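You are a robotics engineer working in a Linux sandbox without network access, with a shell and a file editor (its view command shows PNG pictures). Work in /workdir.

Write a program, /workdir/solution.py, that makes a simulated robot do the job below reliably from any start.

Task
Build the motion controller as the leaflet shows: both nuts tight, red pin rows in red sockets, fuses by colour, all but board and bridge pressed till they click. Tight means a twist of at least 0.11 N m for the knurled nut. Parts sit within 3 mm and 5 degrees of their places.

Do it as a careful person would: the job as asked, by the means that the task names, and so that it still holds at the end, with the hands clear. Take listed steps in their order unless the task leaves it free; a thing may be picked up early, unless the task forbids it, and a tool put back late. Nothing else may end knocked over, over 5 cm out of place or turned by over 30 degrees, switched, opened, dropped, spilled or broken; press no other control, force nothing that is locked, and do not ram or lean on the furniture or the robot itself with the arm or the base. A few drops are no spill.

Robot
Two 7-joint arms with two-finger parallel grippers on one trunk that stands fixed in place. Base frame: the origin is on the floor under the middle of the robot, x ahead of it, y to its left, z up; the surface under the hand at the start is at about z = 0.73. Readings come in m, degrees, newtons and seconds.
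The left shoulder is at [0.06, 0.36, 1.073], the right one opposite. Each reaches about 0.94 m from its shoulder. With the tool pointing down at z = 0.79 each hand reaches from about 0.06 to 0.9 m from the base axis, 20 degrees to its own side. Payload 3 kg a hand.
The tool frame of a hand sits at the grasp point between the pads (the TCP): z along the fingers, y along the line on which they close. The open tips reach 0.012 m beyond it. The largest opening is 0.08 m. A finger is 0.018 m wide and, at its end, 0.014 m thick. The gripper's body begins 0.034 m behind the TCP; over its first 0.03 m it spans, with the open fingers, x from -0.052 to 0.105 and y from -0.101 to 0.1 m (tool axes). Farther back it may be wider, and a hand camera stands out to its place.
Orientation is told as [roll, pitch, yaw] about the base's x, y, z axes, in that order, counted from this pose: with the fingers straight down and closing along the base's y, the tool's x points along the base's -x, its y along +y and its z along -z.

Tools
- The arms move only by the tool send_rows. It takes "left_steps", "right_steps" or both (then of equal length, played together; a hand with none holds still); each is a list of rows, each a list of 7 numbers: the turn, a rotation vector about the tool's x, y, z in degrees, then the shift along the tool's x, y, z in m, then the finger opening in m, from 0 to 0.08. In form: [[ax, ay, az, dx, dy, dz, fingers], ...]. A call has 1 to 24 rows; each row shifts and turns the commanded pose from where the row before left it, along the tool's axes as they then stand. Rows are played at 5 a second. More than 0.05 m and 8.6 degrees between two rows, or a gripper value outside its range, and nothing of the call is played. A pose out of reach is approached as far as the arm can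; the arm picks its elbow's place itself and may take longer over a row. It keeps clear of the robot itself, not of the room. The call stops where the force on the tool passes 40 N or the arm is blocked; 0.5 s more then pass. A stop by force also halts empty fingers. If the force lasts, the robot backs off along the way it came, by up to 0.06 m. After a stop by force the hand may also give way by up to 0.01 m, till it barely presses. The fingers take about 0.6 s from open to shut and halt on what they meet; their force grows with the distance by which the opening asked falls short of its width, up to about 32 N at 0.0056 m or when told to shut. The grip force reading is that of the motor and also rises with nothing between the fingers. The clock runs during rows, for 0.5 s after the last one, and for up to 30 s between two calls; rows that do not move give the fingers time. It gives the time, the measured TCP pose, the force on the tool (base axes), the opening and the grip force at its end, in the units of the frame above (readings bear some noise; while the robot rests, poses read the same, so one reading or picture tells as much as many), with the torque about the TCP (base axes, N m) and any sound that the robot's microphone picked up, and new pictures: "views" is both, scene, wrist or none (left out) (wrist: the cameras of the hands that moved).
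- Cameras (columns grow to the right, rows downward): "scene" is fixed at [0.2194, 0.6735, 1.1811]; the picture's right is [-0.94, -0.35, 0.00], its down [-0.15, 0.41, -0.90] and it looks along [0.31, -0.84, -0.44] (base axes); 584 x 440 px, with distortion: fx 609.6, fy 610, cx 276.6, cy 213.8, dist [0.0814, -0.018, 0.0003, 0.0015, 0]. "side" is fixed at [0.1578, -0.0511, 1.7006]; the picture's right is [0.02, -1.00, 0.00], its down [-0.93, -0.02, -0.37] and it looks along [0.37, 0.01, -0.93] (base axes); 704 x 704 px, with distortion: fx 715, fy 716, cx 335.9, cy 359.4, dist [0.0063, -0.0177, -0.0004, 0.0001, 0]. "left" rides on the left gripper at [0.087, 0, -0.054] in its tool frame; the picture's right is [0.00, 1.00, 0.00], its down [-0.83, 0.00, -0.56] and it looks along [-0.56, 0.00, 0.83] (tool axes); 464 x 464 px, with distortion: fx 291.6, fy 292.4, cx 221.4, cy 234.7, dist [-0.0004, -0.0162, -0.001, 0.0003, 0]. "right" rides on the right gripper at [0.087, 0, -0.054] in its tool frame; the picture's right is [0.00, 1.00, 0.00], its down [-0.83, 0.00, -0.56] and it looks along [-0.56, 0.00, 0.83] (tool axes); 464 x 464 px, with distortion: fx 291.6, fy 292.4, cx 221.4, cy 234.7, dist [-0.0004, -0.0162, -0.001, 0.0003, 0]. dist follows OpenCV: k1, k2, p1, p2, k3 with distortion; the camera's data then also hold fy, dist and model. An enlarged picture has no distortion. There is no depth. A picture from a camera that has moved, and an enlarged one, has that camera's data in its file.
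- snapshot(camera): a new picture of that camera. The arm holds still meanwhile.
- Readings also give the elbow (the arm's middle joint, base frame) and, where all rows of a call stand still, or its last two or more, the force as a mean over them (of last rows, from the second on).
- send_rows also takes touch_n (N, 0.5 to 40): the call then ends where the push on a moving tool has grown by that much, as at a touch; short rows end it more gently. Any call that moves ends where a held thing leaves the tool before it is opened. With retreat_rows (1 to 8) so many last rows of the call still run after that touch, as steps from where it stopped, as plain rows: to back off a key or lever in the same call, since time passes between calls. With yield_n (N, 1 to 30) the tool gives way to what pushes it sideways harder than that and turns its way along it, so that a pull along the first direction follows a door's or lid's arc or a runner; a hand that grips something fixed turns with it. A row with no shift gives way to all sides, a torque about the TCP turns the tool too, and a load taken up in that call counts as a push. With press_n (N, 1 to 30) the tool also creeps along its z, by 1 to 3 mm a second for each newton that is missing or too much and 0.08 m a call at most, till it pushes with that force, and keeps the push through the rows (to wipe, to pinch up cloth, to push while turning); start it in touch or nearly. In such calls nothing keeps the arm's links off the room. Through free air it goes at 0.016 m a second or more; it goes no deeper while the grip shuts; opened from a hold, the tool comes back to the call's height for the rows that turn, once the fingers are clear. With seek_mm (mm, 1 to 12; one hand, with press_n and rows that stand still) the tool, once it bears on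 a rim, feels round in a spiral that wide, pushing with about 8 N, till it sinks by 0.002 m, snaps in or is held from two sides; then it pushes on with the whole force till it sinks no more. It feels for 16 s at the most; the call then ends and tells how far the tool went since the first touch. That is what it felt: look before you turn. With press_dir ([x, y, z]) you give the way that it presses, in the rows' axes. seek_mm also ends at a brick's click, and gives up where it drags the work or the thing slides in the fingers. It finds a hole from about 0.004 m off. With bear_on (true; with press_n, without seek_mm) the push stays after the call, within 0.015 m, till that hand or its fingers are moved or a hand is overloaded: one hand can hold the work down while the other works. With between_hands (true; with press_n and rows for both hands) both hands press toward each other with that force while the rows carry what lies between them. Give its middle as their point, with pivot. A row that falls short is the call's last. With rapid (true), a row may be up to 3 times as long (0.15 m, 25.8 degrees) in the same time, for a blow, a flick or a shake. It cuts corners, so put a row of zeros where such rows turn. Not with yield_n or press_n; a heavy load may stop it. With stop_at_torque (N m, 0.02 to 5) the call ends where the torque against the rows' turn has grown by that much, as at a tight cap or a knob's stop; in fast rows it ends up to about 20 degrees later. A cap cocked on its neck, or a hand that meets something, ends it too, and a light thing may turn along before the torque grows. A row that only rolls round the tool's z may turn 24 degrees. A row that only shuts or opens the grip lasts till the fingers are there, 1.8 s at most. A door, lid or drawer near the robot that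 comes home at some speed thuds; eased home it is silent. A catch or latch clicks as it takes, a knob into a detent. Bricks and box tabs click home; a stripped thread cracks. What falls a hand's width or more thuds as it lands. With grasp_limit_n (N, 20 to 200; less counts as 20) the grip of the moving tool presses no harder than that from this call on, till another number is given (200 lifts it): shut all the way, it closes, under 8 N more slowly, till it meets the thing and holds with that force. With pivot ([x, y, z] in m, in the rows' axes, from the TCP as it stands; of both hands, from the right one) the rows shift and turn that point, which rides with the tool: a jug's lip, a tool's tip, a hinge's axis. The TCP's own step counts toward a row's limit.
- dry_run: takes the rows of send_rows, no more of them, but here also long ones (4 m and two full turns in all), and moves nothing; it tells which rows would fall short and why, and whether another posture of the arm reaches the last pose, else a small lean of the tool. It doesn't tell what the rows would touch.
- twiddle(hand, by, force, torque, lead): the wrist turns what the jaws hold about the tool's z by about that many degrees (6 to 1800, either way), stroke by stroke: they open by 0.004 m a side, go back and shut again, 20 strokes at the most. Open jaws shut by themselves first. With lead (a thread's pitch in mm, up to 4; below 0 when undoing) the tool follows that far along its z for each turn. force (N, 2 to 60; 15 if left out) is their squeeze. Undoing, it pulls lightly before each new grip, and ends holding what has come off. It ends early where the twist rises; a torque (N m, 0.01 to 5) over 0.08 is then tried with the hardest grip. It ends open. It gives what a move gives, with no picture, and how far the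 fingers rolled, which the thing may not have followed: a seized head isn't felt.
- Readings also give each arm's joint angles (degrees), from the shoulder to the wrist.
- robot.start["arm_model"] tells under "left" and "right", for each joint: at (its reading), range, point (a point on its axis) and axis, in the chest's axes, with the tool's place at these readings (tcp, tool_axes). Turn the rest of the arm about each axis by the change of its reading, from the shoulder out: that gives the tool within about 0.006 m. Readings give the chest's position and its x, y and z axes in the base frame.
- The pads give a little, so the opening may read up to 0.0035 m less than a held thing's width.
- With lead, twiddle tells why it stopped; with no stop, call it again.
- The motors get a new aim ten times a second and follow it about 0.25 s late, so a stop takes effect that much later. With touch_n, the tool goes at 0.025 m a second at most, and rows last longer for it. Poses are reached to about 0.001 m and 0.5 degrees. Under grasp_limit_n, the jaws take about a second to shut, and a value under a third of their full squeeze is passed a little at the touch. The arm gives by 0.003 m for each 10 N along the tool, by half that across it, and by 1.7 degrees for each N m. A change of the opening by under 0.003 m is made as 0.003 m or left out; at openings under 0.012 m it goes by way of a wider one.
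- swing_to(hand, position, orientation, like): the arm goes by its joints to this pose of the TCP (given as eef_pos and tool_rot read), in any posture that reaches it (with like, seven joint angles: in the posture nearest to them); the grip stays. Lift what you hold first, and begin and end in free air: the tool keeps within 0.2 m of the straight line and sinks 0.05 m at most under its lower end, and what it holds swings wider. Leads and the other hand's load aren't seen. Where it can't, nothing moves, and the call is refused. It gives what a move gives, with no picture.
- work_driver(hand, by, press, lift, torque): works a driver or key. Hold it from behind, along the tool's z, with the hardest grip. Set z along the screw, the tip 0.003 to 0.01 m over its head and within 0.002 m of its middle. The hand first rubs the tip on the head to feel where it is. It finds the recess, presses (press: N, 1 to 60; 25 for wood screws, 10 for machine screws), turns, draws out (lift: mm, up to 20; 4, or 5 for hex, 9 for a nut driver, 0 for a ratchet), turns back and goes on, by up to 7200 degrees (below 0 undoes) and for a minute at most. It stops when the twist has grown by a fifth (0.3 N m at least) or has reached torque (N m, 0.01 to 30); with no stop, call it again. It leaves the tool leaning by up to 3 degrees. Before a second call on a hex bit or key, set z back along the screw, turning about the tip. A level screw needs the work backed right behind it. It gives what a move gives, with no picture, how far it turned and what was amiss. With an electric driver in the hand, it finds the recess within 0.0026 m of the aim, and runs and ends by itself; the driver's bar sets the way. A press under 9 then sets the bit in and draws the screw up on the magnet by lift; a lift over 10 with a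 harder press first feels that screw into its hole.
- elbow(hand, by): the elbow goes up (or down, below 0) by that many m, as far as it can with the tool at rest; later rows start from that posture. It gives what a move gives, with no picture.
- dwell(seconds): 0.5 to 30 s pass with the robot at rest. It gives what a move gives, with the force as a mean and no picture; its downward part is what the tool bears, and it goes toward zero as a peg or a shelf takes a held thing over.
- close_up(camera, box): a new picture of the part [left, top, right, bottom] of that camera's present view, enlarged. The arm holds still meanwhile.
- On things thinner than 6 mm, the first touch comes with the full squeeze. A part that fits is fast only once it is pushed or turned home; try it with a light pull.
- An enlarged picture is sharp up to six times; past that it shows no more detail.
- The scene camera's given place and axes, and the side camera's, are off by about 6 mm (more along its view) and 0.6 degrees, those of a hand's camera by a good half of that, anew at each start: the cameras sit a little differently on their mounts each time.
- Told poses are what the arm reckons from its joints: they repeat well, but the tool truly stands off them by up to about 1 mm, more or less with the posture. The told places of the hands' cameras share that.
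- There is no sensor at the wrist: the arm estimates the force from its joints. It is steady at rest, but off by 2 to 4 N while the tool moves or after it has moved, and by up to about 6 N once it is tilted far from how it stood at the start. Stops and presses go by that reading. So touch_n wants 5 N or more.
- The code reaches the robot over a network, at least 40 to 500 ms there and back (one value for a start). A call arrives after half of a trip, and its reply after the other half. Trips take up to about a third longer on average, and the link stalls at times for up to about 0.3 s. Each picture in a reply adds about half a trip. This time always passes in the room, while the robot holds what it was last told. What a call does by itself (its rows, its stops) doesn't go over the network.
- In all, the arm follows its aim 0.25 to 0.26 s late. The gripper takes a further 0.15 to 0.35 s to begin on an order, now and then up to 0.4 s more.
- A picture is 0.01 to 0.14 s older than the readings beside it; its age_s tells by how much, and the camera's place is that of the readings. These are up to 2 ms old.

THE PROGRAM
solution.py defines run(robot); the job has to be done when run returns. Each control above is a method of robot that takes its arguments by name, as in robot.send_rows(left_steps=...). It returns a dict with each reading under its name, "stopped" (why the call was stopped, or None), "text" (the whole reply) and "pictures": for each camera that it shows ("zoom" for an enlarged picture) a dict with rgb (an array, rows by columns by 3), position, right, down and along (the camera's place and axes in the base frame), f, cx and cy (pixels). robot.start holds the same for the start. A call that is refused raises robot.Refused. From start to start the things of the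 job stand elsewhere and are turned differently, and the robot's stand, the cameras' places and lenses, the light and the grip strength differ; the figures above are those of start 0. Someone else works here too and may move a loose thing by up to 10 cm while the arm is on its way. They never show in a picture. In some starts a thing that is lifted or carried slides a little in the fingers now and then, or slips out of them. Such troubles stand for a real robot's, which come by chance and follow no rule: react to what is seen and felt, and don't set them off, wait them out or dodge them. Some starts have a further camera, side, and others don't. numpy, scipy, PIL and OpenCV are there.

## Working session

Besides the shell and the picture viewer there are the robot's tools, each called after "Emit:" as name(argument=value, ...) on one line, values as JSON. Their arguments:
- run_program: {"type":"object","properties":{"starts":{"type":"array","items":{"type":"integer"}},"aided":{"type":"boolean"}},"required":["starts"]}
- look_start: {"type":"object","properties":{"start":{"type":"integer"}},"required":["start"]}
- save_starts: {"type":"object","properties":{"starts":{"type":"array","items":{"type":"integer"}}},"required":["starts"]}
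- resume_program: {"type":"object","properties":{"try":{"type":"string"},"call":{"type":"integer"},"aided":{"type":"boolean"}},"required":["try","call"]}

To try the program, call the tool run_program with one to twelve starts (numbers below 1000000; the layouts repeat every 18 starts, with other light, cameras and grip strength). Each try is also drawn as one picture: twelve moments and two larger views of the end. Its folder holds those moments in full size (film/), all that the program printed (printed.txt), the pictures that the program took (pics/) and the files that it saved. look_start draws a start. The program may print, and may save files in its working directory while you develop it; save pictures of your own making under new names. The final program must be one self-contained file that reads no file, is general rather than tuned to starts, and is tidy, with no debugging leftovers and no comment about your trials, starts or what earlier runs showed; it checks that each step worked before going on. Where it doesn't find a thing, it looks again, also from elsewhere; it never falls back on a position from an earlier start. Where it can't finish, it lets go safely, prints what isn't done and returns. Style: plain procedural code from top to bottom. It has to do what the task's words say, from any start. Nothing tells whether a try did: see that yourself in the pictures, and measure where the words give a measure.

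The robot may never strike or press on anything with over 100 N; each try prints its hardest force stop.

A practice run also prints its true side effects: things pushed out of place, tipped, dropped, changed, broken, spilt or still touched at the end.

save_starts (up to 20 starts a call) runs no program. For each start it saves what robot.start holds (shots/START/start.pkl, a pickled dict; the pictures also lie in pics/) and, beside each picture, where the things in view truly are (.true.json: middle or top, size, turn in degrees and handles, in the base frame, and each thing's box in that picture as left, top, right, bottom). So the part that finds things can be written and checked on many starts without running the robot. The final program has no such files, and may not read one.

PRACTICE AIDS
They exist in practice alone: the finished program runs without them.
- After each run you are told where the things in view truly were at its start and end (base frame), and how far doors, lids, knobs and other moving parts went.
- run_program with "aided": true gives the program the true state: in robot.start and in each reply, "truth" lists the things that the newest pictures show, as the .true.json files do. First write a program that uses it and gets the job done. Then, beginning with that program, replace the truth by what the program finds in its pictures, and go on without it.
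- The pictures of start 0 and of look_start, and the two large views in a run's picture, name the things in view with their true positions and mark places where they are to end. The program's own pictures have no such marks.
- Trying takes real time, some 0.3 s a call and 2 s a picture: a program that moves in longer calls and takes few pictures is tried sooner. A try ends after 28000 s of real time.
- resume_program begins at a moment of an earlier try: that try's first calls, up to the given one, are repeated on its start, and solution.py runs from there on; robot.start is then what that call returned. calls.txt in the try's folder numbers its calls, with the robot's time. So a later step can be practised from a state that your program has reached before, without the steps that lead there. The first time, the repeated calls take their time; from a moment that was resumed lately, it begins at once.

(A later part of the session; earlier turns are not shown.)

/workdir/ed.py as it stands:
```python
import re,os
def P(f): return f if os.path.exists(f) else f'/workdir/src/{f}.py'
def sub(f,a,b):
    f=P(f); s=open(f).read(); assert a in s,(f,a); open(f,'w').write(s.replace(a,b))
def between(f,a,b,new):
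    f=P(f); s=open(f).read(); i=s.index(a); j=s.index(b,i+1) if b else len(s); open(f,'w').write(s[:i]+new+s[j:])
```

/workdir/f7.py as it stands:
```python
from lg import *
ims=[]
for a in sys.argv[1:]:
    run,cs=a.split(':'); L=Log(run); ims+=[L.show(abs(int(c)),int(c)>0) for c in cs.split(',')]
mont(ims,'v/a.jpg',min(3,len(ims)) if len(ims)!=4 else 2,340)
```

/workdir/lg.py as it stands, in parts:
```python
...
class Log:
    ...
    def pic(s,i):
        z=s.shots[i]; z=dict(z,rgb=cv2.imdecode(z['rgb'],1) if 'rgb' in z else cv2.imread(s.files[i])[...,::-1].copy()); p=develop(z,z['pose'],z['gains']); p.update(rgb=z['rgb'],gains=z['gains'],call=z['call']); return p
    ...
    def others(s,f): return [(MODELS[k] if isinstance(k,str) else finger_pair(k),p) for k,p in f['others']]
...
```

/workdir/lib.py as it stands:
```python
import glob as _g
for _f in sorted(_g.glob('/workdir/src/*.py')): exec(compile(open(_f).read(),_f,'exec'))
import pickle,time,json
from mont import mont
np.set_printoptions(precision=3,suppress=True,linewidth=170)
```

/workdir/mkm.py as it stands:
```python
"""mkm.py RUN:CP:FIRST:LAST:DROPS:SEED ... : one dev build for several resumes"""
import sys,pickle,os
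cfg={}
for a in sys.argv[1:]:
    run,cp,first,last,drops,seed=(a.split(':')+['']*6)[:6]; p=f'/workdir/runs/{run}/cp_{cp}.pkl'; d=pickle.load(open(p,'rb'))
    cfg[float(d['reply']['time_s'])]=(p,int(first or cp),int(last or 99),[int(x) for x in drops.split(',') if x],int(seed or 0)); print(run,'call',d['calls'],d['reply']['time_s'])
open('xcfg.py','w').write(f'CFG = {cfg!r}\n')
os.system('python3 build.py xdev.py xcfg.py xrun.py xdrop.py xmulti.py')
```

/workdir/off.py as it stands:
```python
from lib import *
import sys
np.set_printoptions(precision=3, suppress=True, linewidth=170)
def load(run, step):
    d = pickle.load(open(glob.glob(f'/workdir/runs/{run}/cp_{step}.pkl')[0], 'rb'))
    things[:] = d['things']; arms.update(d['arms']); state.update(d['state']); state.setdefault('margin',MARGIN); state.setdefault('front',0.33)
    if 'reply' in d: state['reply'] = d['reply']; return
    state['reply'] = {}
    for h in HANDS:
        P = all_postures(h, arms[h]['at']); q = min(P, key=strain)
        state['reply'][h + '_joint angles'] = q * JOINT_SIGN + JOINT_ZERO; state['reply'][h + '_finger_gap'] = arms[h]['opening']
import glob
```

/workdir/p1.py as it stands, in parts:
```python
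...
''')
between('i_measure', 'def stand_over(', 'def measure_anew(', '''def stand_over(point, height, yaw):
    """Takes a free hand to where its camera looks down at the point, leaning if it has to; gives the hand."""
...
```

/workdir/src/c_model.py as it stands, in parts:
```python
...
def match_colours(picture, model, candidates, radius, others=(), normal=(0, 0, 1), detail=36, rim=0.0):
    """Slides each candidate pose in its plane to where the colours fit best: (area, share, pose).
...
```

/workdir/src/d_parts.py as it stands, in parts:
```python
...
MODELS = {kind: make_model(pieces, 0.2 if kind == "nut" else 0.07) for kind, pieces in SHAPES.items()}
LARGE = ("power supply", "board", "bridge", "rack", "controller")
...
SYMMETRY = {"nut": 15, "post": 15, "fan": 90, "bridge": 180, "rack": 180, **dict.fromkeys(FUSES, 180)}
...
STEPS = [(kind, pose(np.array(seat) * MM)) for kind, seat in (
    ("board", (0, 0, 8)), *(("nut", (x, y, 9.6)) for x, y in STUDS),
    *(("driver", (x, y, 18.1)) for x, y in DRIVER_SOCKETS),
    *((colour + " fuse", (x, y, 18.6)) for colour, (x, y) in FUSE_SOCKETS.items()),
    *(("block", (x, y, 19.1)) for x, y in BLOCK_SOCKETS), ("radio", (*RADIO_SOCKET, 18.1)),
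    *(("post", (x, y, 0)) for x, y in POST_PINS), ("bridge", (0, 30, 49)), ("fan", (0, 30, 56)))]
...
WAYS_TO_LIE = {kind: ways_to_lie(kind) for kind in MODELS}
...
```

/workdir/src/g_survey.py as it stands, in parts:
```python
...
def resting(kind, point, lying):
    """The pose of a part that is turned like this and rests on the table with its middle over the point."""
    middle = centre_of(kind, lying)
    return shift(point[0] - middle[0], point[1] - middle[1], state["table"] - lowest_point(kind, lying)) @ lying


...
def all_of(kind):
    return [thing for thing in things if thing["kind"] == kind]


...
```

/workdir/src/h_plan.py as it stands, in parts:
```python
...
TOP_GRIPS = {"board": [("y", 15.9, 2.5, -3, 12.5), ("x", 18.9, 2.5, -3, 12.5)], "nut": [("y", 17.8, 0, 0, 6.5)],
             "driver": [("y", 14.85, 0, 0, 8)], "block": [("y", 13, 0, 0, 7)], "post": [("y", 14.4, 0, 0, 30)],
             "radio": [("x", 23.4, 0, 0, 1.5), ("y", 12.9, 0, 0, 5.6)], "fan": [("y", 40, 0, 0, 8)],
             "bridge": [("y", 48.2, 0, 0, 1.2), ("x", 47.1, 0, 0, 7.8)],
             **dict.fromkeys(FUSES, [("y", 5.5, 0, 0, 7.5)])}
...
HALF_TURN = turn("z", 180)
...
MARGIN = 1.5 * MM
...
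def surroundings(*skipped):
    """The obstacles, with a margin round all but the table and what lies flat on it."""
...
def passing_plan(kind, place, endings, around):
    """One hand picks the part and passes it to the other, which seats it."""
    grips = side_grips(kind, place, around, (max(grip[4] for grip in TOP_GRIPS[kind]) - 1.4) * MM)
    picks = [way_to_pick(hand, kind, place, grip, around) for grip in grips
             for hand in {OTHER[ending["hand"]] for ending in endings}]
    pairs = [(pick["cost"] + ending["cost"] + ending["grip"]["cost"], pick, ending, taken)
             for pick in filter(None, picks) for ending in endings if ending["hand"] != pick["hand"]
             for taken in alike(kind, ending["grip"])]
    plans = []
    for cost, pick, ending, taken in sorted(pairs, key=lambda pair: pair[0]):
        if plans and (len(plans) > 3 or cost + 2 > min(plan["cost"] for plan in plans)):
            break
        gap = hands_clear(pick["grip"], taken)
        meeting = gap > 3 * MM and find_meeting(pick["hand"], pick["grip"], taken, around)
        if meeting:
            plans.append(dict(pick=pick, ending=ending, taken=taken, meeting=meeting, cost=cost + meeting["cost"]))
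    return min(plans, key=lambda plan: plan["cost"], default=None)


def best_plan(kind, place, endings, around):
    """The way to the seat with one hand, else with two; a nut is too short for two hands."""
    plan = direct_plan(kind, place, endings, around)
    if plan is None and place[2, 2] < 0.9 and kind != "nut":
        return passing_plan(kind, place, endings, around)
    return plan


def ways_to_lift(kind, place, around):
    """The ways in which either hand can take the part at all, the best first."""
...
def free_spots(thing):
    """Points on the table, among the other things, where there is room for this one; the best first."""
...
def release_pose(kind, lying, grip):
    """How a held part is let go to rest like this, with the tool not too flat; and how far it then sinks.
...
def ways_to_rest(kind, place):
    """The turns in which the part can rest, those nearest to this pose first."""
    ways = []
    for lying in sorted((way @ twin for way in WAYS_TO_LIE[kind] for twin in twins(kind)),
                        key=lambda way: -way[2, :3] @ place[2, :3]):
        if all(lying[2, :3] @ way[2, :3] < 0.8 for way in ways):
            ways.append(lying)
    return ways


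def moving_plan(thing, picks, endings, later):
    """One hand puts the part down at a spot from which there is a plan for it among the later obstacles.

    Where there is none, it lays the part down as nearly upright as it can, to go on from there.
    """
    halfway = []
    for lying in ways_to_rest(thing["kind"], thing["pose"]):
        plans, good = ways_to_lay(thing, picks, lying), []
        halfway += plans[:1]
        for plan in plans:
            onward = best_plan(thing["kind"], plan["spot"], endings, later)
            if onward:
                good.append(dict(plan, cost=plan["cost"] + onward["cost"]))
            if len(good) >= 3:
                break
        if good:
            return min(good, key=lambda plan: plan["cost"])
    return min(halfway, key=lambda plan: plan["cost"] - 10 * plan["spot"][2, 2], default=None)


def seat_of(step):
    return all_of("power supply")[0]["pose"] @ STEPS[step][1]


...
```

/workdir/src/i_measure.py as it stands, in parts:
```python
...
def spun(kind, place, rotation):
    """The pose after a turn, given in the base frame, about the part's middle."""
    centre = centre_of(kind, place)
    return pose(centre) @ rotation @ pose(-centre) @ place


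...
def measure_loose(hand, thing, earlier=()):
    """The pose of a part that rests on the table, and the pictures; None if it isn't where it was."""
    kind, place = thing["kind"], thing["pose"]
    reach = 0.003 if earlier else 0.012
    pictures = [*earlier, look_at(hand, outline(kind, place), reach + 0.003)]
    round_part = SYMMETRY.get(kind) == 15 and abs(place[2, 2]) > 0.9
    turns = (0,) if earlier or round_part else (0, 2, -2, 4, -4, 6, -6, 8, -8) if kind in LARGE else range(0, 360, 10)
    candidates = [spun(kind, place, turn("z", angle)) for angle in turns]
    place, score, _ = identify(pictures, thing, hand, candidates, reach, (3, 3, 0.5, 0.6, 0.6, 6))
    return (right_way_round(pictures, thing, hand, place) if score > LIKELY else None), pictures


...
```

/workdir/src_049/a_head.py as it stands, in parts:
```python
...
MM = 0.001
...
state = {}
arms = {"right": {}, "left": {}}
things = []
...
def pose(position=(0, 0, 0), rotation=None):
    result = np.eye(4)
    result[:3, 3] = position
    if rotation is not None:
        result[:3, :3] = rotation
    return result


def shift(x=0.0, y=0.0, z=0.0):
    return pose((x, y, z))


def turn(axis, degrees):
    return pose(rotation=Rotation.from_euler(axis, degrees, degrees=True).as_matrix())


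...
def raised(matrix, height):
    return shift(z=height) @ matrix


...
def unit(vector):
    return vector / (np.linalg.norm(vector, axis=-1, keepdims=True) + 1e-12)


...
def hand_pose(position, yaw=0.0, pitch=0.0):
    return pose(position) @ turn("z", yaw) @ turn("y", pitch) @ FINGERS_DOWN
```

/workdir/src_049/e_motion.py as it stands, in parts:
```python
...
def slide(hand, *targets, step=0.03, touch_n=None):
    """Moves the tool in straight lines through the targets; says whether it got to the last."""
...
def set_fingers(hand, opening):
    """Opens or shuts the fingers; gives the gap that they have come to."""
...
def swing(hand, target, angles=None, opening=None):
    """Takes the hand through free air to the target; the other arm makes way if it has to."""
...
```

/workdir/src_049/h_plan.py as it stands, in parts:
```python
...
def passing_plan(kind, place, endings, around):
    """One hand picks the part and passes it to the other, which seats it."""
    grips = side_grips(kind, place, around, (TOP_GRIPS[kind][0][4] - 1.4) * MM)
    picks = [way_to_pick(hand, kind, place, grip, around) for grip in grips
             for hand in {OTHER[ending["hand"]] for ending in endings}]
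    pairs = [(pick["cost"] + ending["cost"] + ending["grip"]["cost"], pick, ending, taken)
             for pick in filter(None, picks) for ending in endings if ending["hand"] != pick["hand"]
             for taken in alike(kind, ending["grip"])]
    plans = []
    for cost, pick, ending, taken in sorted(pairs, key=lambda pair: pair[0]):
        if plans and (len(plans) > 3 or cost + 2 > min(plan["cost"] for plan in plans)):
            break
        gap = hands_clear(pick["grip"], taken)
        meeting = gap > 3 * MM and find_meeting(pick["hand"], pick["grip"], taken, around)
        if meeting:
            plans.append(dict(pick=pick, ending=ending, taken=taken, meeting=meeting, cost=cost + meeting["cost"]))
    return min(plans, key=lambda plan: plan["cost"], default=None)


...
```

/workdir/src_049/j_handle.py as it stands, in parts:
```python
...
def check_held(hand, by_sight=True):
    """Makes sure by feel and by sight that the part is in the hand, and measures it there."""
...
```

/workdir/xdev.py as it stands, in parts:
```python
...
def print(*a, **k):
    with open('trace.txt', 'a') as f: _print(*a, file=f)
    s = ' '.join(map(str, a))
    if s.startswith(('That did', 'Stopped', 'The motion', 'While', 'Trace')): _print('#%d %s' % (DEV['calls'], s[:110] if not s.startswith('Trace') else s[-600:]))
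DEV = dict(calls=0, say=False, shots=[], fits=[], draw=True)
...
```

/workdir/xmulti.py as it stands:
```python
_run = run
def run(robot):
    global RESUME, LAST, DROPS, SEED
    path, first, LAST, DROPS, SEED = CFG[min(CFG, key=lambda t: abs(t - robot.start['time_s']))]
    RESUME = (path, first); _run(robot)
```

View /workdir/v/a.jpg

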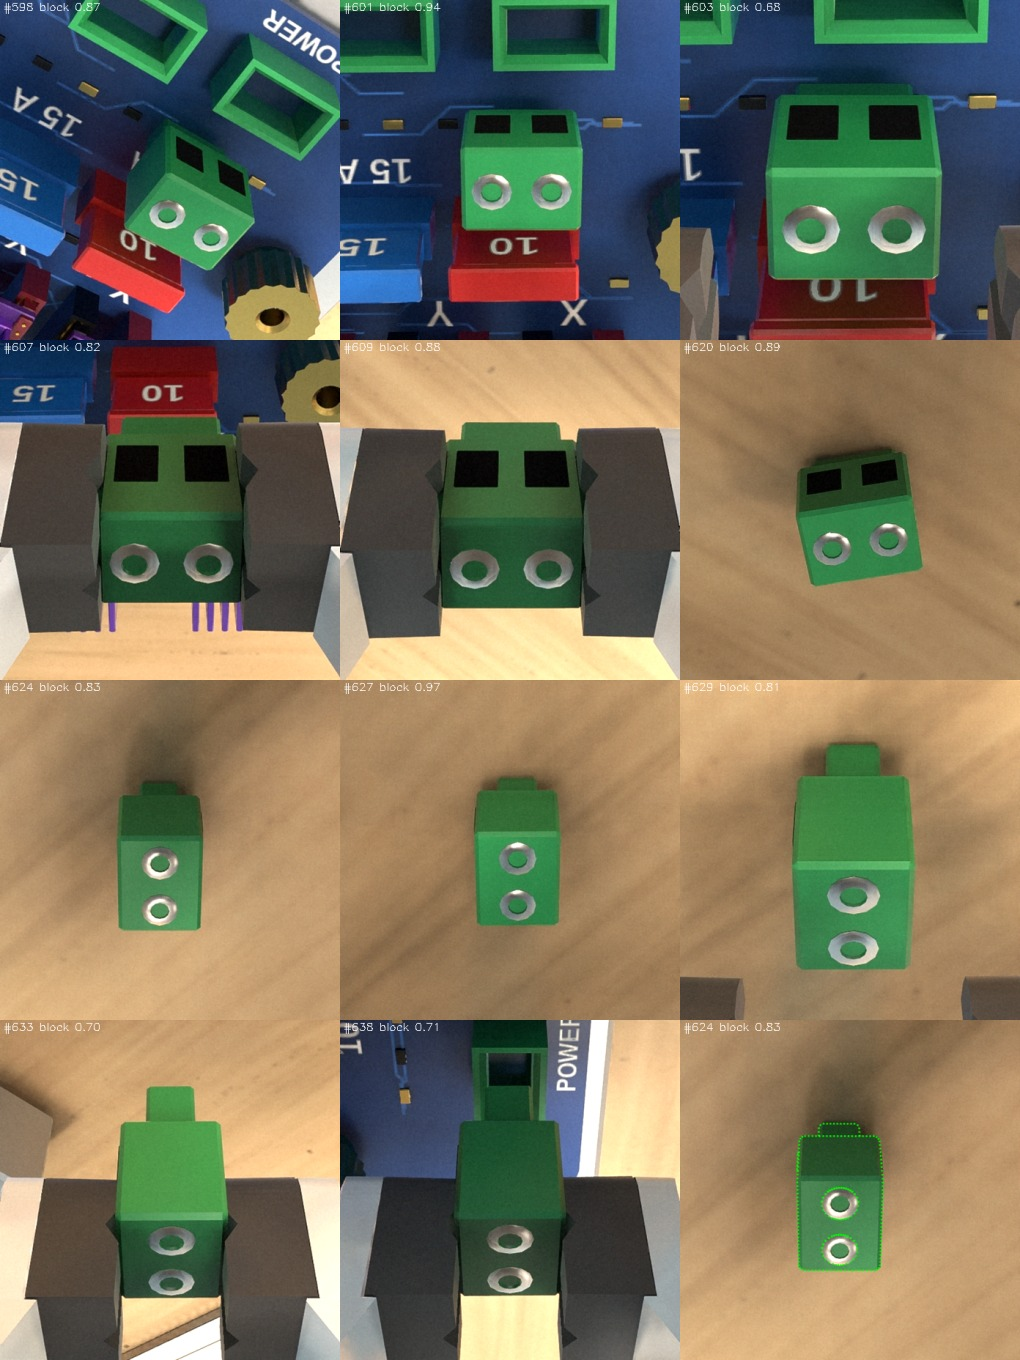

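```bash
cd /workdir && export OMP_NUM_THREADS=1 && cat > n10.py <<'E'
# offline: lead of the half turn in logged measure_anew / first measure_loose fits
from off import *
from lg import Log
import os,re
for run in sys.argv[1:]:
    if not os.path.isdir(f'runs/{run}/pics'): continue
    L=Log(run); tr=open(f'runs/{run}/trace.txt').read()
    for name in ('measure_anew','measure_loose'):
        calls=sorted({int(c) for c in re.findall(r'  #(\d+) %s (?:left|right)'%name,tr)}); out={}
        for c in calls:
            F=[f for f in L.fits if f['call']==c and f['kind'] in ('block','driver','radio')]
            if not F: continue
            f=max(F,key=lambda f:f['out'][1])
            if f['out'][1]<0.55 or (name=='measure_loose' and len(f['ids'])>1): continue
            pl=f['out'][0]
            d=[np.diff([m[1] for m in match_colours(L.pic(i),MODELS[f['kind']],[pl,pl@HALF_TURN],0,L.others(f),detail=50)])[0] for i in f['ids']]
            out.setdefault((f['kind'],'up' if abs(pl[2,2])>0.9 else 'side'),[]).append('%.2f'%sum(d))
        for k,v in out.items(): print(run,name[8:],*k,' '.join(v),flush=True)
E
python3 n10.py 051_start30 052_start33 050_start20 049_start20 049_start35 049_start52 049_start30 048_start32 048_start33
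```

```text
051_start30 anew block up 0.17 0.13
051_start30 anew block side -0.37 -0.39
051_start30 anew radio up -0.43
051_start30 anew radio side 0.28 -0.27 -0.27 -0.31 -0.30
051_start30 loose block side -0.18 -0.22 -0.18 -0.21 -0.18
051_start30 loose block up 0.09 0.00 0.00
051_start30 loose radio up -0.23 -0.14
051_start30 loose radio side -0.14 -0.11 -0.14
052_start33 anew block side -0.37 -0.36
052_start33 anew block up 0.15 -0.16
052_start33 anew radio up -0.30 -0.42
052_start33 loose block side -0.15 -0.16 -0.19 -0.22 -0.19
052_start33 loose block up -0.00 0.00
052_start33 loose radio up -0.22 -0.16
050_start20 anew radio side -0.32
050_start20 anew radio up -0.49
050_start20 loose radio side -0.14
050_start20 loose radio up -0.26
049_start20 anew block side -0.37
049_start20 anew radio up 0.48
049_start20 anew radio side -0.33 -0.32 0.32 -0.31 -0.31 -0.33 -0.31 -0.33 -0.35 -0.31 -0.31 0.32 -0.32 0.32 -0.31 -0.32 -0.31 0.33 -0.32 0.30 -0.32 -0.33 0.32 -0.33
049_start20 loose driver side -0.31 -0.29 -0.34 -0.34 -0.33 -0.35
049_start20 loose block side -0.23 -0.19 -0.21 -0.18
049_start20 loose radio up -0.17
049_start20 loose radio side -0.14 -0.11 -0.13 -0.15 -0.12 -0.11 -0.12 -0.15 -0.11 -0.09 -0.14 -0.11 -0.15 -0.10 -0.13 -0.12 -0.14 -0.11 -0.15 -0.12 -0.11
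049_start35 anew block side -0.37
049_start35 loose driver side -0.37 -0.29 -0.34 -0.36 -0.26 -0.37
049_start35 loose block side -0.22 -0.23 -0.19 -0.18
049_start35 loose radio up -0.23
049_start52 anew block side -0.39
049_start52 loose driver side -0.32 -0.40 -0.36 -0.35 -0.34 -0.35
049_start52 loose block side -0.16 -0.20 -0.23 -0.22
049_start52 loose radio up -0.24
049_start30 anew block side -0.37 -0.39
049_start30 anew radio up -0.44
049_start30 loose driver side -0.36 -0.33 -0.34 -0.35 -0.32 -0.36
049_start30 loose block side -0.17 -0.21 -0.20 -0.21 -0.19
049_start30 loose radio up -0.24 -0.16
048_start32 anew driver side 0.43 0.73
048_start32 anew block side 0.31 -0.38
048_start32 loose driver side -0.38 -0.39 -0.31 -0.22 -0.22 -0.32 -0.23 -0.33
048_start32 loose block side -0.19 -0.15 -0.21 -0.15 -0.18 -0.17
048_start32 loose radio up -0.20
048_start33 anew driver side -0.66
048_start33 anew block side -0.36 -0.36
048_start33 loose driver side -0.38 -0.34 -0.35 -0.34 -0.34 -0.21 -0.35
048_start33 loose block side -0.16 -0.16 -0.19 -0.23 -0.18
048_start33 loose radio up -0.20
```

```bash
cd /workdir && grep -v "measure_anew \(right\|left\)\|measure_held\|measure_controller\|measure_loose\| gap " runs/051_start30/trace.txt | cut -c1-170 | awk '/DROP radio/,/CHECKPOINT 20/' | head -90
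```

```text
#800 DROP radio
#803 TROUBLE in enter: the radio has left the hand
That did not work: the radio has left the hand.
CHECKPOINT r803 call 803 time 1454.4
#804 t=1456 cpu=52 find_again radio at [0.4264, -0.1855, 0.736] up 1.00
#813 t=1465 cpu=53 measure_anew radio at [0.4264, -0.1855, 0.736] up 1.00
#817 t=1472 cpu=64 relocate radio at [0.4446, -0.1766, 0.782] up -0.10
#817 t=1472 cpu=208 relocate post at [0.387, -0.2786, 0.73] up 1.00
#817 t=1472 cpu=220 pick post at [0.387, -0.2786, 0.73] up 1.00 right cost 2.0 w 14.4
#826 t=1512 cpu=220 put_down [0.474, 0.1, 0.73]
  #830 send_rows STOPPED: stopped in row 9 (right hand): the force on the tool changed by as much as was asked
#833 t=1525 cpu=220 measure_anew post at [0.4736, 0.1, 0.73] up 1.00
#838 t=1533 cpu=307 relocate bridge at [0.3233, -0.149, 0.73] up 1.00
#838 t=1533 cpu=308 pick bridge at [0.3233, -0.149, 0.73] up 1.00 right cost 2.5 w 47.1
#847 t=1574 cpu=309 put_down [0.314, 0.16, 0.73]
#855 t=1590 cpu=309 measure_anew bridge at [0.3136, 0.16, 0.73] up 1.00
#862 TROUBLE in relocate: the radio can't be moved
That did not work: the radio can't be moved.
CHECKPOINT r862 call 862 time 1604.5
#862 t=1604 cpu=359 find_again radio at [0.4446, -0.1766, 0.782] up -0.10
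#870 t=1640 cpu=361 measure_anew radio at [0.4446, -0.1766, 0.782] up -0.10
#874 t=1648 cpu=372 relocate radio at [0.4446, -0.1766, 0.7815] up -0.12
#874 TROUBLE in relocate: the radio can't be moved
That did not work: the radio can't be moved.
CHECKPOINT r874 call 874 time 1648.0
#874 t=1648 cpu=419 find_again radio at [0.4446, -0.1766, 0.7815] up -0.12
#882 t=1684 cpu=421 measure_anew radio at [0.4446, -0.1766, 0.7815] up -0.12
#886 t=1692 cpu=432 relocate radio at [0.4448, -0.1764, 0.7817] up -0.12
#886 t=1692 cpu=484 pick radio at [0.4448, -0.1764, 0.7817] up -0.12 right cost 6.1 w 24.1
#894 t=1733 cpu=484 put_down [0.554, 0.038, 0.738]
  #898 send_rows STOPPED: stopped in row 9 (right hand): the force on the tool changed by as much as was asked
#901 t=1746 cpu=485 measure_anew radio at [0.5536, 0.0377, 0.7376] up 0.00
#906 t=1755 cpu=495 pick radio at [0.5539, 0.0387, 0.7382] up -0.12 right cost 1.2 w 23.4
#915 t=1776 cpu=496 pass_over right
  #920 pass_over left [3.  1.6 1.  0.  0.1 0.9] 0.46
  #922 pass_over left [-1.9  0.   2.   0.4  0.4 -0.3] 0.39
  #925 send_rows STOPPED: stopped in row 1 (left hand): the held thing left the tool
  #925 {'heard': 'thud'}
#927 TROUBLE in pass_over: the radio has left the hand
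That did not work: the radio has left the hand.
CHECKPOINT r927 call 927 time 1792.3
#928 t=1793 cpu=496 find_again radio at [0.5213, 0.1026, 0.736] up 1.00
#937 t=1801 cpu=498 measure_anew radio at [0.5213, 0.1026, 0.736] up 1.00
#943 t=1813 cpu=509 pick radio at [0.5263, 0.0387, 0.7382] up -0.12 left cost 1.1 w 23.4
#953 t=1838 cpu=510 pass_over left
  #958 pass_over right [ 0.5  0.1  0.7  0.2  0.1 -0.4] 0.62
  #960 pass_over right [-3.2 -0.   1.5 -0.3 -0.  -0.1] 0.38
#966 t=1859 cpu=510 enter 15 radio right
#968 t=1864 cpu=511 look_across right
  #982 send_rows STOPPED: stopped in row 3 (right hand): the force on the tool changed by as much as was asked
  #983 send_rows STOPPED: stopped in row 8 (right hand): it sank and bears again, or is held from two sides
  #983 {'the right tool went since the first touc': '[-0.0025, -0.0015, -0.0012]'}
  #986 {'heard': 'snap'}
CHECKPOINT 16 call 988 time 1897.7
#988 t=1898 cpu=516 pick post at [0.473, 0.0995, 0.73] up 1.00 left cost 0.1 w 14.4
#997 t=1911 cpu=516 enter 16 post left
#1001 DROP post
#1004 TROUBLE in enter: the post has left the hand
That did not work: the post has left the hand.
CHECKPOINT r1004 call 1004 time 1921.8
#1005 t=1923 cpu=516 find_again post at [0.4884, -0.0404, 0.73] up 1.00
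#1015 t=1933 cpu=517 measure_anew post at [0.4884, -0.0404, 0.73] up 1.00
#1019 t=1940 cpu=521 relocate post at [0.4932, -0.0637, 0.7741] up 1.00
#1019 t=1940 cpu=529 pick post at [0.4932, -0.0637, 0.7741] up 1.00 left cost 0.6 w 14.4
#1028 t=1964 cpu=529 put_down [0.514, 0.1, 0.73]
  #1032 send_rows STOPPED: stopped in row 9 (left hand): the force on the tool changed by as much as was asked
#1035 t=1976 cpu=529 measure_anew post at [0.5136, 0.1, 0.73] up 1.00
#1040 t=1982 cpu=533 pick post at [0.5143, 0.1001, 0.73] up 1.00 left cost 0.1 w 14.4
#1049 t=1998 cpu=533 enter 16 post left
  #1058 send_rows STOPPED: stopped in row 9 (left hand): the force on the tool changed by as much as was asked
  #1060 {'heard': 'snap'}
CHECKPOINT 17 call 1062 time 2014.0
#1062 t=2014 cpu=539 pick post at [0.3172, -0.3118, 0.73] up 1.00 left cost 2.2 w 14.4
#1072 t=2032 cpu=540 enter 17 post left
  #1082 send_rows STOPPED: stopped in row 6 (left hand): the force on the tool changed by as much as was asked
  #1085 {'heard': 'snap'}
CHECKPOINT 18 call 1087 time 2052.4
#1087 t=2052 cpu=541 pick bridge at [0.3128, 0.1611, 0.7318] up 1.00 right cost 0.4 w 48.2
#1098 t=2068 cpu=542 enter 18 bridge right
  #1106 send_rows STOPPED: stopped in row 8 (right hand): the force on the tool changed by as much as was asked
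  #1109 height_seen right [-0.4  0.4  0.2  0.2 -0.2  0.1] 0.91
  #1109 height_seen right [-0.4  0.4  0.2  0.2 -0.2  0.1] 0.91
  #1109 height_seen right [-0.4  0.4  0.3  0.2 -0.2  0.1] 0.91
  #1109 height_seen right [-0.4  0.4  0.3  0.2 -0.2  0.1] 0.91
  height seen 0.24
CHECKPOINT 19 call 1109 time 2080.2
#1109 t=2080 cpu=544 pick fan at [0.4449, -0.389, 0.73] up 1.00 right cost 0.5 w 40.0
#1118 t=2093 cpu=544 enter 19 fan right
#1120 DROP fan
#1123 TROUBLE in enter: the fan has left the hand
```

```bash
cd /workdir && export OMP_NUM_THREADS=1 && python3 - <<'E'
from ed import *
sub('i_measure','''    round_part = SYMMETRY.get(kind) == 15 and abs(place[2, 2]) > 0.9
    turns = (0,) if earlier or round_part else (0, 2, -2, 4, -4, 6, -6, 8, -8) if kind in LARGE else range(0, 360, 10)
    candidates = [spun(kind, place, turn("z", angle)) for angle in turns]
''','''    # An upright part has the same outline after a half turn; only its colours tell which way round it is.
    upright = abs(place[2, 2]) > 0.9
    turns = range(-8, 9, 2) if kind in LARGE else range(-90, 90, 10) if upright else range(-180, 180, 10)
    turns = [0] if earlier or (upright and SYMMETRY.get(kind) == 15) else sorted(turns, key=abs)
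    candidates = [spun(kind, place, turn("z", angle)) for angle in turns]
''')
E
awk '/#906 t=/,/CHECKPOINT r927/' runs/051_start30/trace.txt | cut -c1-150; awk '/#953 t=/,/CHECKPOINT 16/' runs/051_start30/trace.txt | cut -c1-150; python3 f7.py 051_start30:917,920,922,955,958,960
```

```text
#906 t=1755 cpu=495 pick radio at [0.5539, 0.0387, 0.7382] up -0.12 right cost 1.2 w 23.4
  #909 measure_loose right [-0.1 -0.6  1.1  0.2 -0.1 -0.1] 0.82
  #911 measure_loose right [ 0.1 -0.  -0.   0.1  0.  -0.1] 0.61
  #913 shut gap 22.8 grip 34.3
  #913 closed gap 22.8 grip 34.3
  #915 measure_held right [-0.   0.5 -0.3 -0.6 -0.2  0.2] 0.46
  #915 measure_held right [ 0.   0.9 -1.2  6.  -0.1  0. ] 0.36
#915 t=1776 cpu=496 pass_over right
  #917 measure_held right [ 0.   0.1 -0.5  0.6  0.1  0.1] 0.68
  #917 measure_held right [ 0.  -0.1 -0.8  0.9  0.2  0.1] 0.73
  #920 pass_over left [3.  1.6 1.  0.  0.1 0.9] 0.46
  #922 pass_over left [-1.9  0.   2.   0.4  0.4 -0.3] 0.39
  #924 shut gap 12.4 grip 33.8
  #924 closed gap 12.4 grip 33.8
  #925 send_rows STOPPED: stopped in row 1 (left hand): the held thing left the tool
  #925 {'heard': 'thud'}
#927 TROUBLE in pass_over: the radio has left the hand
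That did not work: the radio has left the hand.
CHECKPOINT r927 call 927 time 1792.3
#953 t=1838 cpu=510 pass_over left
  #955 measure_held left [ 0.  -0.  -0.  -0.   0.1  0. ] 0.79
  #955 measure_held left [ 0.  -0.  -0.  -0.1  0.1  0. ] 0.79
  #958 pass_over right [ 0.5  0.1  0.7  0.2  0.1 -0.4] 0.62
  #960 pass_over right [-3.2 -0.   1.5 -0.3 -0.  -0.1] 0.38
  #962 shut gap 12.4 grip 33.8
  #962 closed gap 12.4 grip 33.8
  #966 measure_held right [ 0.2  0.1 -0.6  0.1  0.1  0.2] 0.39
  #966 measure_held right [ 0.6  0.1 -0.7 -0.1 -2.5  0.3] 0.42
#966 t=1859 cpu=510 enter 15 radio right
  #968 measure_held right [ 0.1 -0.  -0.1 -0.  -0.2  0. ] 0.42
  #968 measure_held right [ 0.8 -0.  -0.8  0.1 -6.4  0. ] 0.56
#968 t=1864 cpu=511 look_across right
  #972 measure_held right [ 1.3 -0.   0.6  0.   6.2 -0.2] 0.72
  #975 measure_held right [-0.1  0.  -0.1  0.1 -0.3  0. ] 0.82
  #975 measure_held right [-0.1  0.  -0.2  0.2 -0.5  0. ] 0.81
  #976 measure_controller right [ 0.1  0.2 -0.3  0.   0.   0.1] 0.77
  #978 measure_held right [-0.  -0.  -0.  -0.1 -0.2  0. ] 0.86
  #978 measure_held right [-0.  -0.  -0.  -0.  -0.2  0. ] 0.87
  #980 measure_controller right [ 0.  -0.5  0.2 -0.1 -0.2 -0. ] 0.72
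  #982 send_rows STOPPED: stopped in row 3 (right hand): the force on the tool changed by as much as was asked
  #982 height 7.4 off [0.8 0.1] F [-0.5  0.6  0.6] gap 12.4
  #983 send_rows STOPPED: stopped in row 8 (right hand): it sank and bears again, or is held from two sides
  #983 {'the right tool went since the first touc': '[-0.0025, -0.0015, -0.0012]'}
  #983 height 4.1 off [-1.3 -1.2] F [-2.6 -3.2  1.2] gap 12.4
  #984 height 4.0 off [-1.5 -1.3] F [-0.1 -1.2 10.1] gap 12.4
  #985 height 3.0 off [-1.5 -1.4] F [-1.  -1.7 13.4] gap 12.4
  #986 {'heard': 'snap'}
CHECKPOINT 16 call 988 time 1897.7
```

View /workdir/v/a.jpg

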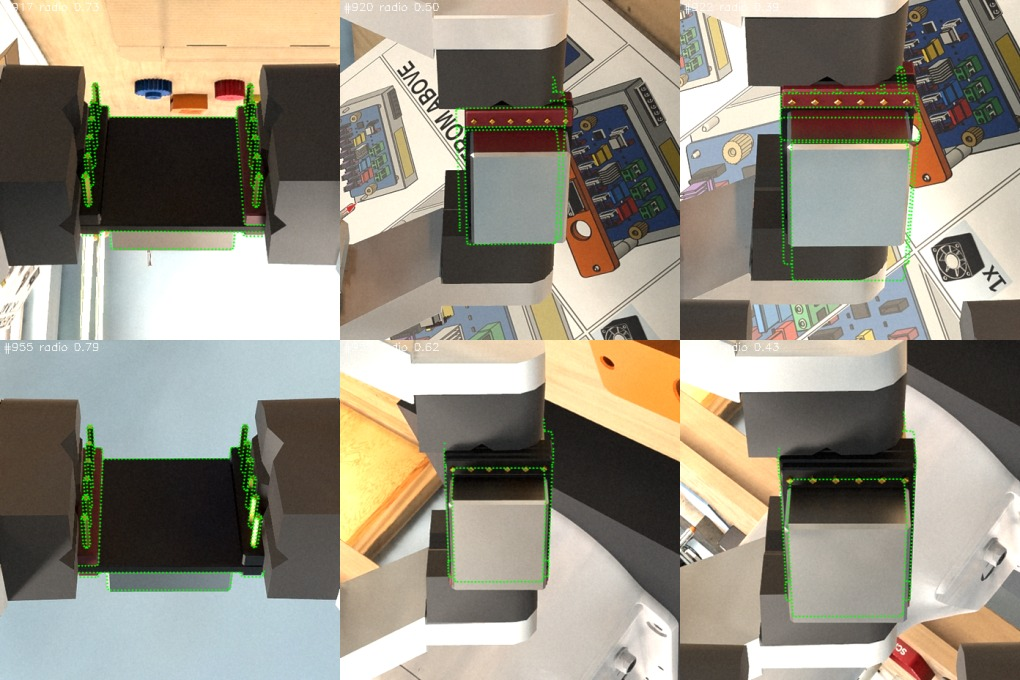

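```bash
cd /workdir && export OMP_NUM_THREADS=1 && python3 - <<'E'
from ed import *
sub('h_plan','(max(grip[4] for grip in TOP_GRIPS[kind]) - 1.4) * MM)','(TOP_GRIPS[kind][0][4] - 1.4) * MM)')
sub('h_plan','''    """The way to the seat with one hand, else with two; a nut is too short for two hands."""''','''    """The way to the seat with one hand, else with two; a nut and the radio are too short for two hands."""''')
sub('h_plan','''and kind != "nut":
        return passing_plan''','''and kind not in ("nut", "radio"):
        return passing_plan''')
E
timeout 570 python3 n4.py radio
```

```text
radio 1.00 direct 0s
radio 0.04 -> 1.00 (tilt 25 fall 3.8 cost 6.6) direct 4s
radio 0.04 -> 1.00 (tilt 10 fall 4.6 cost 6.8) direct 4s
radio 0.00 -> 0.00 (tilt 0 fall 0.0 cost 1.3) -> 1.00 (tilt 25 fall 2.6 cost 7.1) direct 6s
radio 0.00 -> 1.00 (tilt 25 fall 2.6 cost 7.6) direct 3s
radio -0.55 -> -0.55 (tilt 0 fall 0.0 cost 0.9) -> -0.55 (tilt 0 fall 0.0 cost 0.9) -> -0.55 (tilt 0 fall 0.0 cost 0.9) -> -0.55 (tilt 0 fall 0.0 cost 0.9) 9s
radio -0.55 -> -0.55 (tilt 0 fall 0.0 cost 0.9) -> -0.55 (tilt 0 fall 0.0 cost 0.9) -> -0.55 (tilt 0 fall 0.0 cost 0.9) -> -0.55 (tilt 0 fall 0.0 cost 0.9) 9s
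radio -1.00 -> 0.00 (tilt 25 fall 2.9 cost 6.6) -> 1.00 (tilt 25 fall 2.6 cost 8.0) direct 8s
radio 1.00 direct 1s
```

```bash
cd /workdir && export OMP_NUM_THREADS=1 && cat > n11.py <<'E'
from off import *
load('044_start3','r184'); state['tried']=[]; state['margin']=MARGIN
things[:]=[t for t in things if not (t['kind']=='nut' and t['pose'][2,3]>0.76)]
kind=sys.argv[1]; th=all_of(kind)[0]; sp=free_spots(th)[0]
for i in map(int,sys.argv[2:]):
  for yaw in (70,200):
    th['pose']=shift(*sp[:2])@turn('z',yaw)@resting(kind,(0,0),WAYS_TO_LIE[kind][i]); print('way',WAYS_TO_LIE[kind][i][2,:3].round(2),yaw)
    rows=[]
    for p in ways_to_lift(kind,th['pose'],surroundings(th)):
        rel,fall=release_pose(kind,np.eye(4),p['grip']); t=th['pose']@p['grip']['pose']
        if fall<0.05: rows.append('  %s w%.0f lean %.0f cost %.1f tilt %.0f fall %.1f -> %.1f'%(p['hand'],p['grip']['width']*1e3,np.degrees(np.arccos(-t[2,2])),p['cost'],np.degrees(np.arccos(min(rel[2,2],1))),fall*1e3,p['cost']+fall/0.002))
    print('\n'.join(rows[:10]))
E
python3 n11.py radio 3 1
```

```text
way [0. 1. 0.] 70
  left w23 lean 15 cost 0.9 tilt 25 fall 7.0 -> 4.4
  right w23 lean 15 cost 1.1 tilt 25 fall 7.0 -> 4.6
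  left w23 lean 30 cost 1.2 tilt 10 fall 6.7 -> 4.5
  right w23 lean 30 cost 1.3 tilt 10 fall 6.7 -> 4.6
  left w23 lean 45 cost 2.5 tilt 0 fall 4.5 -> 4.8
  right w23 lean 45 cost 2.6 tilt 0 fall 4.5 -> 4.9
way [0. 1. 0.] 200
  right w23 lean 15 cost 0.9 tilt 25 fall 7.0 -> 4.4
  left w23 lean 15 cost 0.9 tilt 25 fall 7.0 -> 4.4
  right w23 lean 30 cost 1.3 tilt 10 fall 6.7 -> 4.6
  left w23 lean 15 cost 1.7 tilt 25 fall 7.0 -> 5.2
  right w23 lean 45 cost 1.7 tilt 0 fall 4.5 -> 3.9
  left w23 lean 30 cost 3.6 tilt 10 fall 6.7 -> 7.0
  left w23 lean 30 cost 3.8 tilt 10 fall 6.7 -> 7.1
  right w23 lean 30 cost 3.8 tilt 10 fall 6.7 -> 7.1
  right w23 lean 15 cost 4.2 tilt 25 fall 7.0 -> 7.7
  left w23 lean 45 cost 5.0 tilt 0 fall 4.5 -> 7.2
way [1.   0.   0.04] 70
  left w15 lean 13 cost 0.7 tilt 25 fall 8.2 -> 4.8
  right w15 lean 13 cost 0.8 tilt 25 fall 8.2 -> 4.9
  left w15 lean 28 cost 1.0 tilt 10 fall 6.3 -> 4.1
  left w15 lean 43 cost 1.7 tilt 0 fall 3.8 -> 3.6
  right w15 lean 13 cost 1.9 tilt 25 fall 8.2 -> 5.9
  right w15 lean 28 cost 3.2 tilt 10 fall 6.3 -> 6.3
  right w15 lean 28 cost 3.3 tilt 10 fall 6.3 -> 6.5
  left w15 lean 28 cost 3.5 tilt 10 fall 6.3 -> 6.6
  left w15 lean 13 cost 3.8 tilt 25 fall 8.2 -> 7.9
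  right w15 lean 43 cost 4.5 tilt 0 fall 3.8 -> 6.4
way [1.   0.   0.04] 200
  right w15 lean 13 cost 0.7 tilt 25 fall 8.2 -> 4.8
  left w15 lean 13 cost 0.8 tilt 25 fall 8.2 -> 4.9
  right w15 lean 28 cost 0.8 tilt 10 fall 6.3 -> 4.0
  left w15 lean 13 cost 0.9 tilt 25 fall 8.2 -> 5.0
  right w15 lean 13 cost 0.9 tilt 25 fall 8.2 -> 5.0
  left w15 lean 28 cost 1.0 tilt 10 fall 6.3 -> 4.2
  left w15 lean 28 cost 1.1 tilt 10 fall 6.3 -> 4.3
  right w15 lean 28 cost 1.2 tilt 10 fall 6.3 -> 4.3
  right w15 lean 43 cost 1.9 tilt 0 fall 3.8 -> 3.8
  left w15 lean 43 cost 2.1 tilt 0 fall 3.8 -> 4.0
```

```bash
cd /workdir && export OMP_NUM_THREADS=1 && python3 - <<'E'
from ed import *
sub('h_plan','way[2, :3] < 0.8 for way in ways','way[2, :3] < 0.85 for way in ways')
sub('h_plan','plan["cost"] - 10 * plan["spot"][2, 2]','plan["cost"] - 30 * plan["spot"][2, 2]')
E
cat > xdrop.py <<'E'
_bring = bring_over
def bring_over(step, way):
    if step in DROPS:
        DROPS.remove(step); hand = way['hand']; rng = np.random.default_rng(step + SEED + 7 * len(DROPS))
        if SEED >= 100:
            spot = free_spots(arms[hand]['thing'])[int(rng.integers(4))]
            for _ in range(20):
                try: swing(hand, hand_pose((*spot[:2], 0.9), rng.uniform(-90, 90), rng.uniform(20, 50))); break
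                except Trouble: pass
            slide(hand, raised(arms[hand]['at'], -0.04))
        else:
            swing(hand, way['start'], way['angles'])
            to = (all_of('power supply')[0]['pose'] - seat_of(step))[:3, 3] * (1, 1, 0)
            slide(hand, pose(unit(to) * 0.015 + np.r_[rng.uniform(-0.012, 0.012, 2), 0]) @ arms[hand]['at'])
        print('#%d DROP' % DEV['calls'], STEPS[step][0]); o = arms[hand]['opening']
        set_fingers(hand, arms[hand]['width'] + 0.006); set_fingers(hand, 0)
        if SEED >= 100: check_held(hand)
    return _bring(step, way)
E
timeout 500 python3 n4.py radio nut; python3 mkm.py 048_start33:12:12:20:12,12,15,15,15,15,16,17,18,19,19:100
```

```text
radio 1.00 direct 0s
radio 0.04 -> 1.00 (tilt 25 fall 3.8 cost 6.6) direct 4s
radio 0.04 -> 1.00 (tilt 10 fall 4.6 cost 6.8) direct 4s
radio 0.00 -> 0.00 (tilt 0 fall 0.0 cost 1.3) -> 1.00 (tilt 25 fall 2.6 cost 7.1) direct 7s
radio 0.00 -> 1.00 (tilt 25 fall 2.6 cost 7.6) direct 3s
radio -0.55 -> 0.04 (tilt 0 fall 0.2 cost 1.2) -> 1.00 (tilt 25 fall 3.8 cost 8.0) direct 7s
radio -0.55 -> 0.04 (tilt 0 fall 0.2 cost 1.2) -> 1.00 (tilt 25 fall 3.8 cost 7.1) direct 8s
radio -1.00 -> 0.04 (tilt 12 fall 0.2 cost 4.2) -> 0.04 (tilt 0 fall 0.0 cost 1.3) -> 1.00 (tilt 25 fall 3.8 cost 7.0) direct 16s
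radio 1.00 direct 0s
nut 1.00 direct 0s
nut 0.53 -> 1.00 (tilt 10 fall 1.0 cost 5.9) direct 7s
nut 0.00 -> 1.00 (tilt 25 fall 2.2 cost 6.9) direct 14s
nut -1.00 -> 0.00 (tilt 25 fall 3.5 cost 7.2) -> 0.53 (tilt 0 fall 2.0 cost 3.3) -> 1.00 (tilt 0 fall 1.9 cost 4.5) direct 41s
nut -0.00 -> 1.00 (tilt 10 fall 1.1 cost 8.7) direct 21s
048_start33 call 557 936.8
```

Emit:
resume_program(try="048_start33", call=557)

```text
start 33: the program ran to its end; ended at 4374 s after 2277 calls; force stops 0; side effects: ctl fan on the floor; picture: runs/053_start33/film.png
truly, at the start (base frame, m): power supply middle [0.536, -0.132, 0.755], turned -89.0 degrees; control board middle [0.628, 0.089, 0.742], turned -96.0 degrees; fan bridge middle [0.411, -0.099, 0.736], turned -90.0 degrees; stepper driver middle [0.641, 0.221, 0.737], turned 6.0 degrees; stepper driver middle [0.374, 0.164, 0.737], turned -18.0 degrees; stepper driver middle [0.419, 0.085, 0.737], turned 111.0 degrees; stepper driver middle [0.681, -0.095, 0.737], turned 41.0 degrees; stepper driver middle [0.488, 0.111, 0.737], turned -126.0 degrees; stepper driver middle [0.7, -0.054, 0.737], turned -90.0 degrees; radio module middle [0.59, -0.39, 0.738], turned -74.0 degrees; ten amp fuse middle [0.64, -0.45, 0.733], turned -96.0 degrees; fifteen amp fuse middle [0.683, -0.23, 0.733], turned 104.0 degrees; twenty amp fuse middle [0.6, -0.272, 0.733], turned 21.0 degrees; terminal block middle [0.545, -0.476, 0.736], turned -106.0 degrees; terminal block middle [0.362, -0.255, 0.736], turned -15.0 degrees; terminal block middle [0.414, -0.342, 0.736], turned -32.0 degrees
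truly, at the end (base frame, m): power supply middle [0.536, -0.134, 0.755], turned -90.0 degrees; control board middle [0.539, -0.134, 0.782], turned -90.0 degrees; fan bridge middle [0.569, -0.134, 0.814], turned -90.0 degrees; stepper driver middle [0.57, -0.17, 0.787], turned -90.0 degrees; stepper driver middle [0.57, -0.122, 0.787], turned -90.0 degrees; stepper driver middle [0.57, -0.146, 0.787], turned -91.0 degrees; stepper driver middle [0.57, -0.098, 0.787], turned -90.0 degrees; stepper driver middle [0.57, -0.074, 0.787], turned -90.0 degrees; stepper driver middle [0.57, -0.194, 0.787], turned -90.0 degrees; radio module middle [0.502, -0.178, 0.783], turned -91.0 degrees; ten amp fuse middle [0.535, -0.084, 0.785], turned 90.0 degrees; fifteen amp fuse middle [0.535, -0.108, 0.785], turned 90.0 degrees; twenty amp fuse middle [0.535, -0.164, 0.785], turned 90.0 degrees; terminal block middle [0.5, -0.105, 0.785], turned -90.0 degrees; terminal block middle [0.5, -0.078, 0.785], turned -90.0 degrees; terminal block middle [0.5, -0.132, 0.785], turned -90.0 degrees
#586 That did not work: the block has left the hand.
#651 That did not work: the block has left the hand.
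#838 That did not work: the radio has left the hand.
#889 That did not work: the radio is not seen in the hand.
#959 That did not work: the radio has left the hand.
#987 That did not work: the radio has left the hand.
#1192 That did not work: the radio could not be taken.
#1262 That did not work: the radio has left the hand.
#1517 That did not work: the radio is not seen in the hand.
#1566 That did not work: the radio is not seen in the hand.
#1595 That did not work: the radio is not seen in the hand.
#1644 That did not work: the radio is not seen in the hand.
#1767 That did not work: the post has left the hand.
#1848 That did not work: the post has left the hand.
#1915 That did not work: the bridge has left the hand.
#1965 That did not work: the fan has left the hand.
#1997 That did not work: the fan has left the hand.
#2080 That did not work: the fan can't be found.
#2160 That did not work: the fan can't be found.
#2245 That did not work: the fan can't be found.
#2333 That did not work: the fan can't be found.
#2414 That did not work: the fan can't be found.
#2496 That did not work: the fan can't be found.
#2582 That did not work: the fan can't be found.
#2663 That did not work: the fan can't be found.
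#2749 That did not work: the fan can't be found.
#2830 That did not work: the fan can't be found.
#2830 Stopped: the fan can't be found.
```

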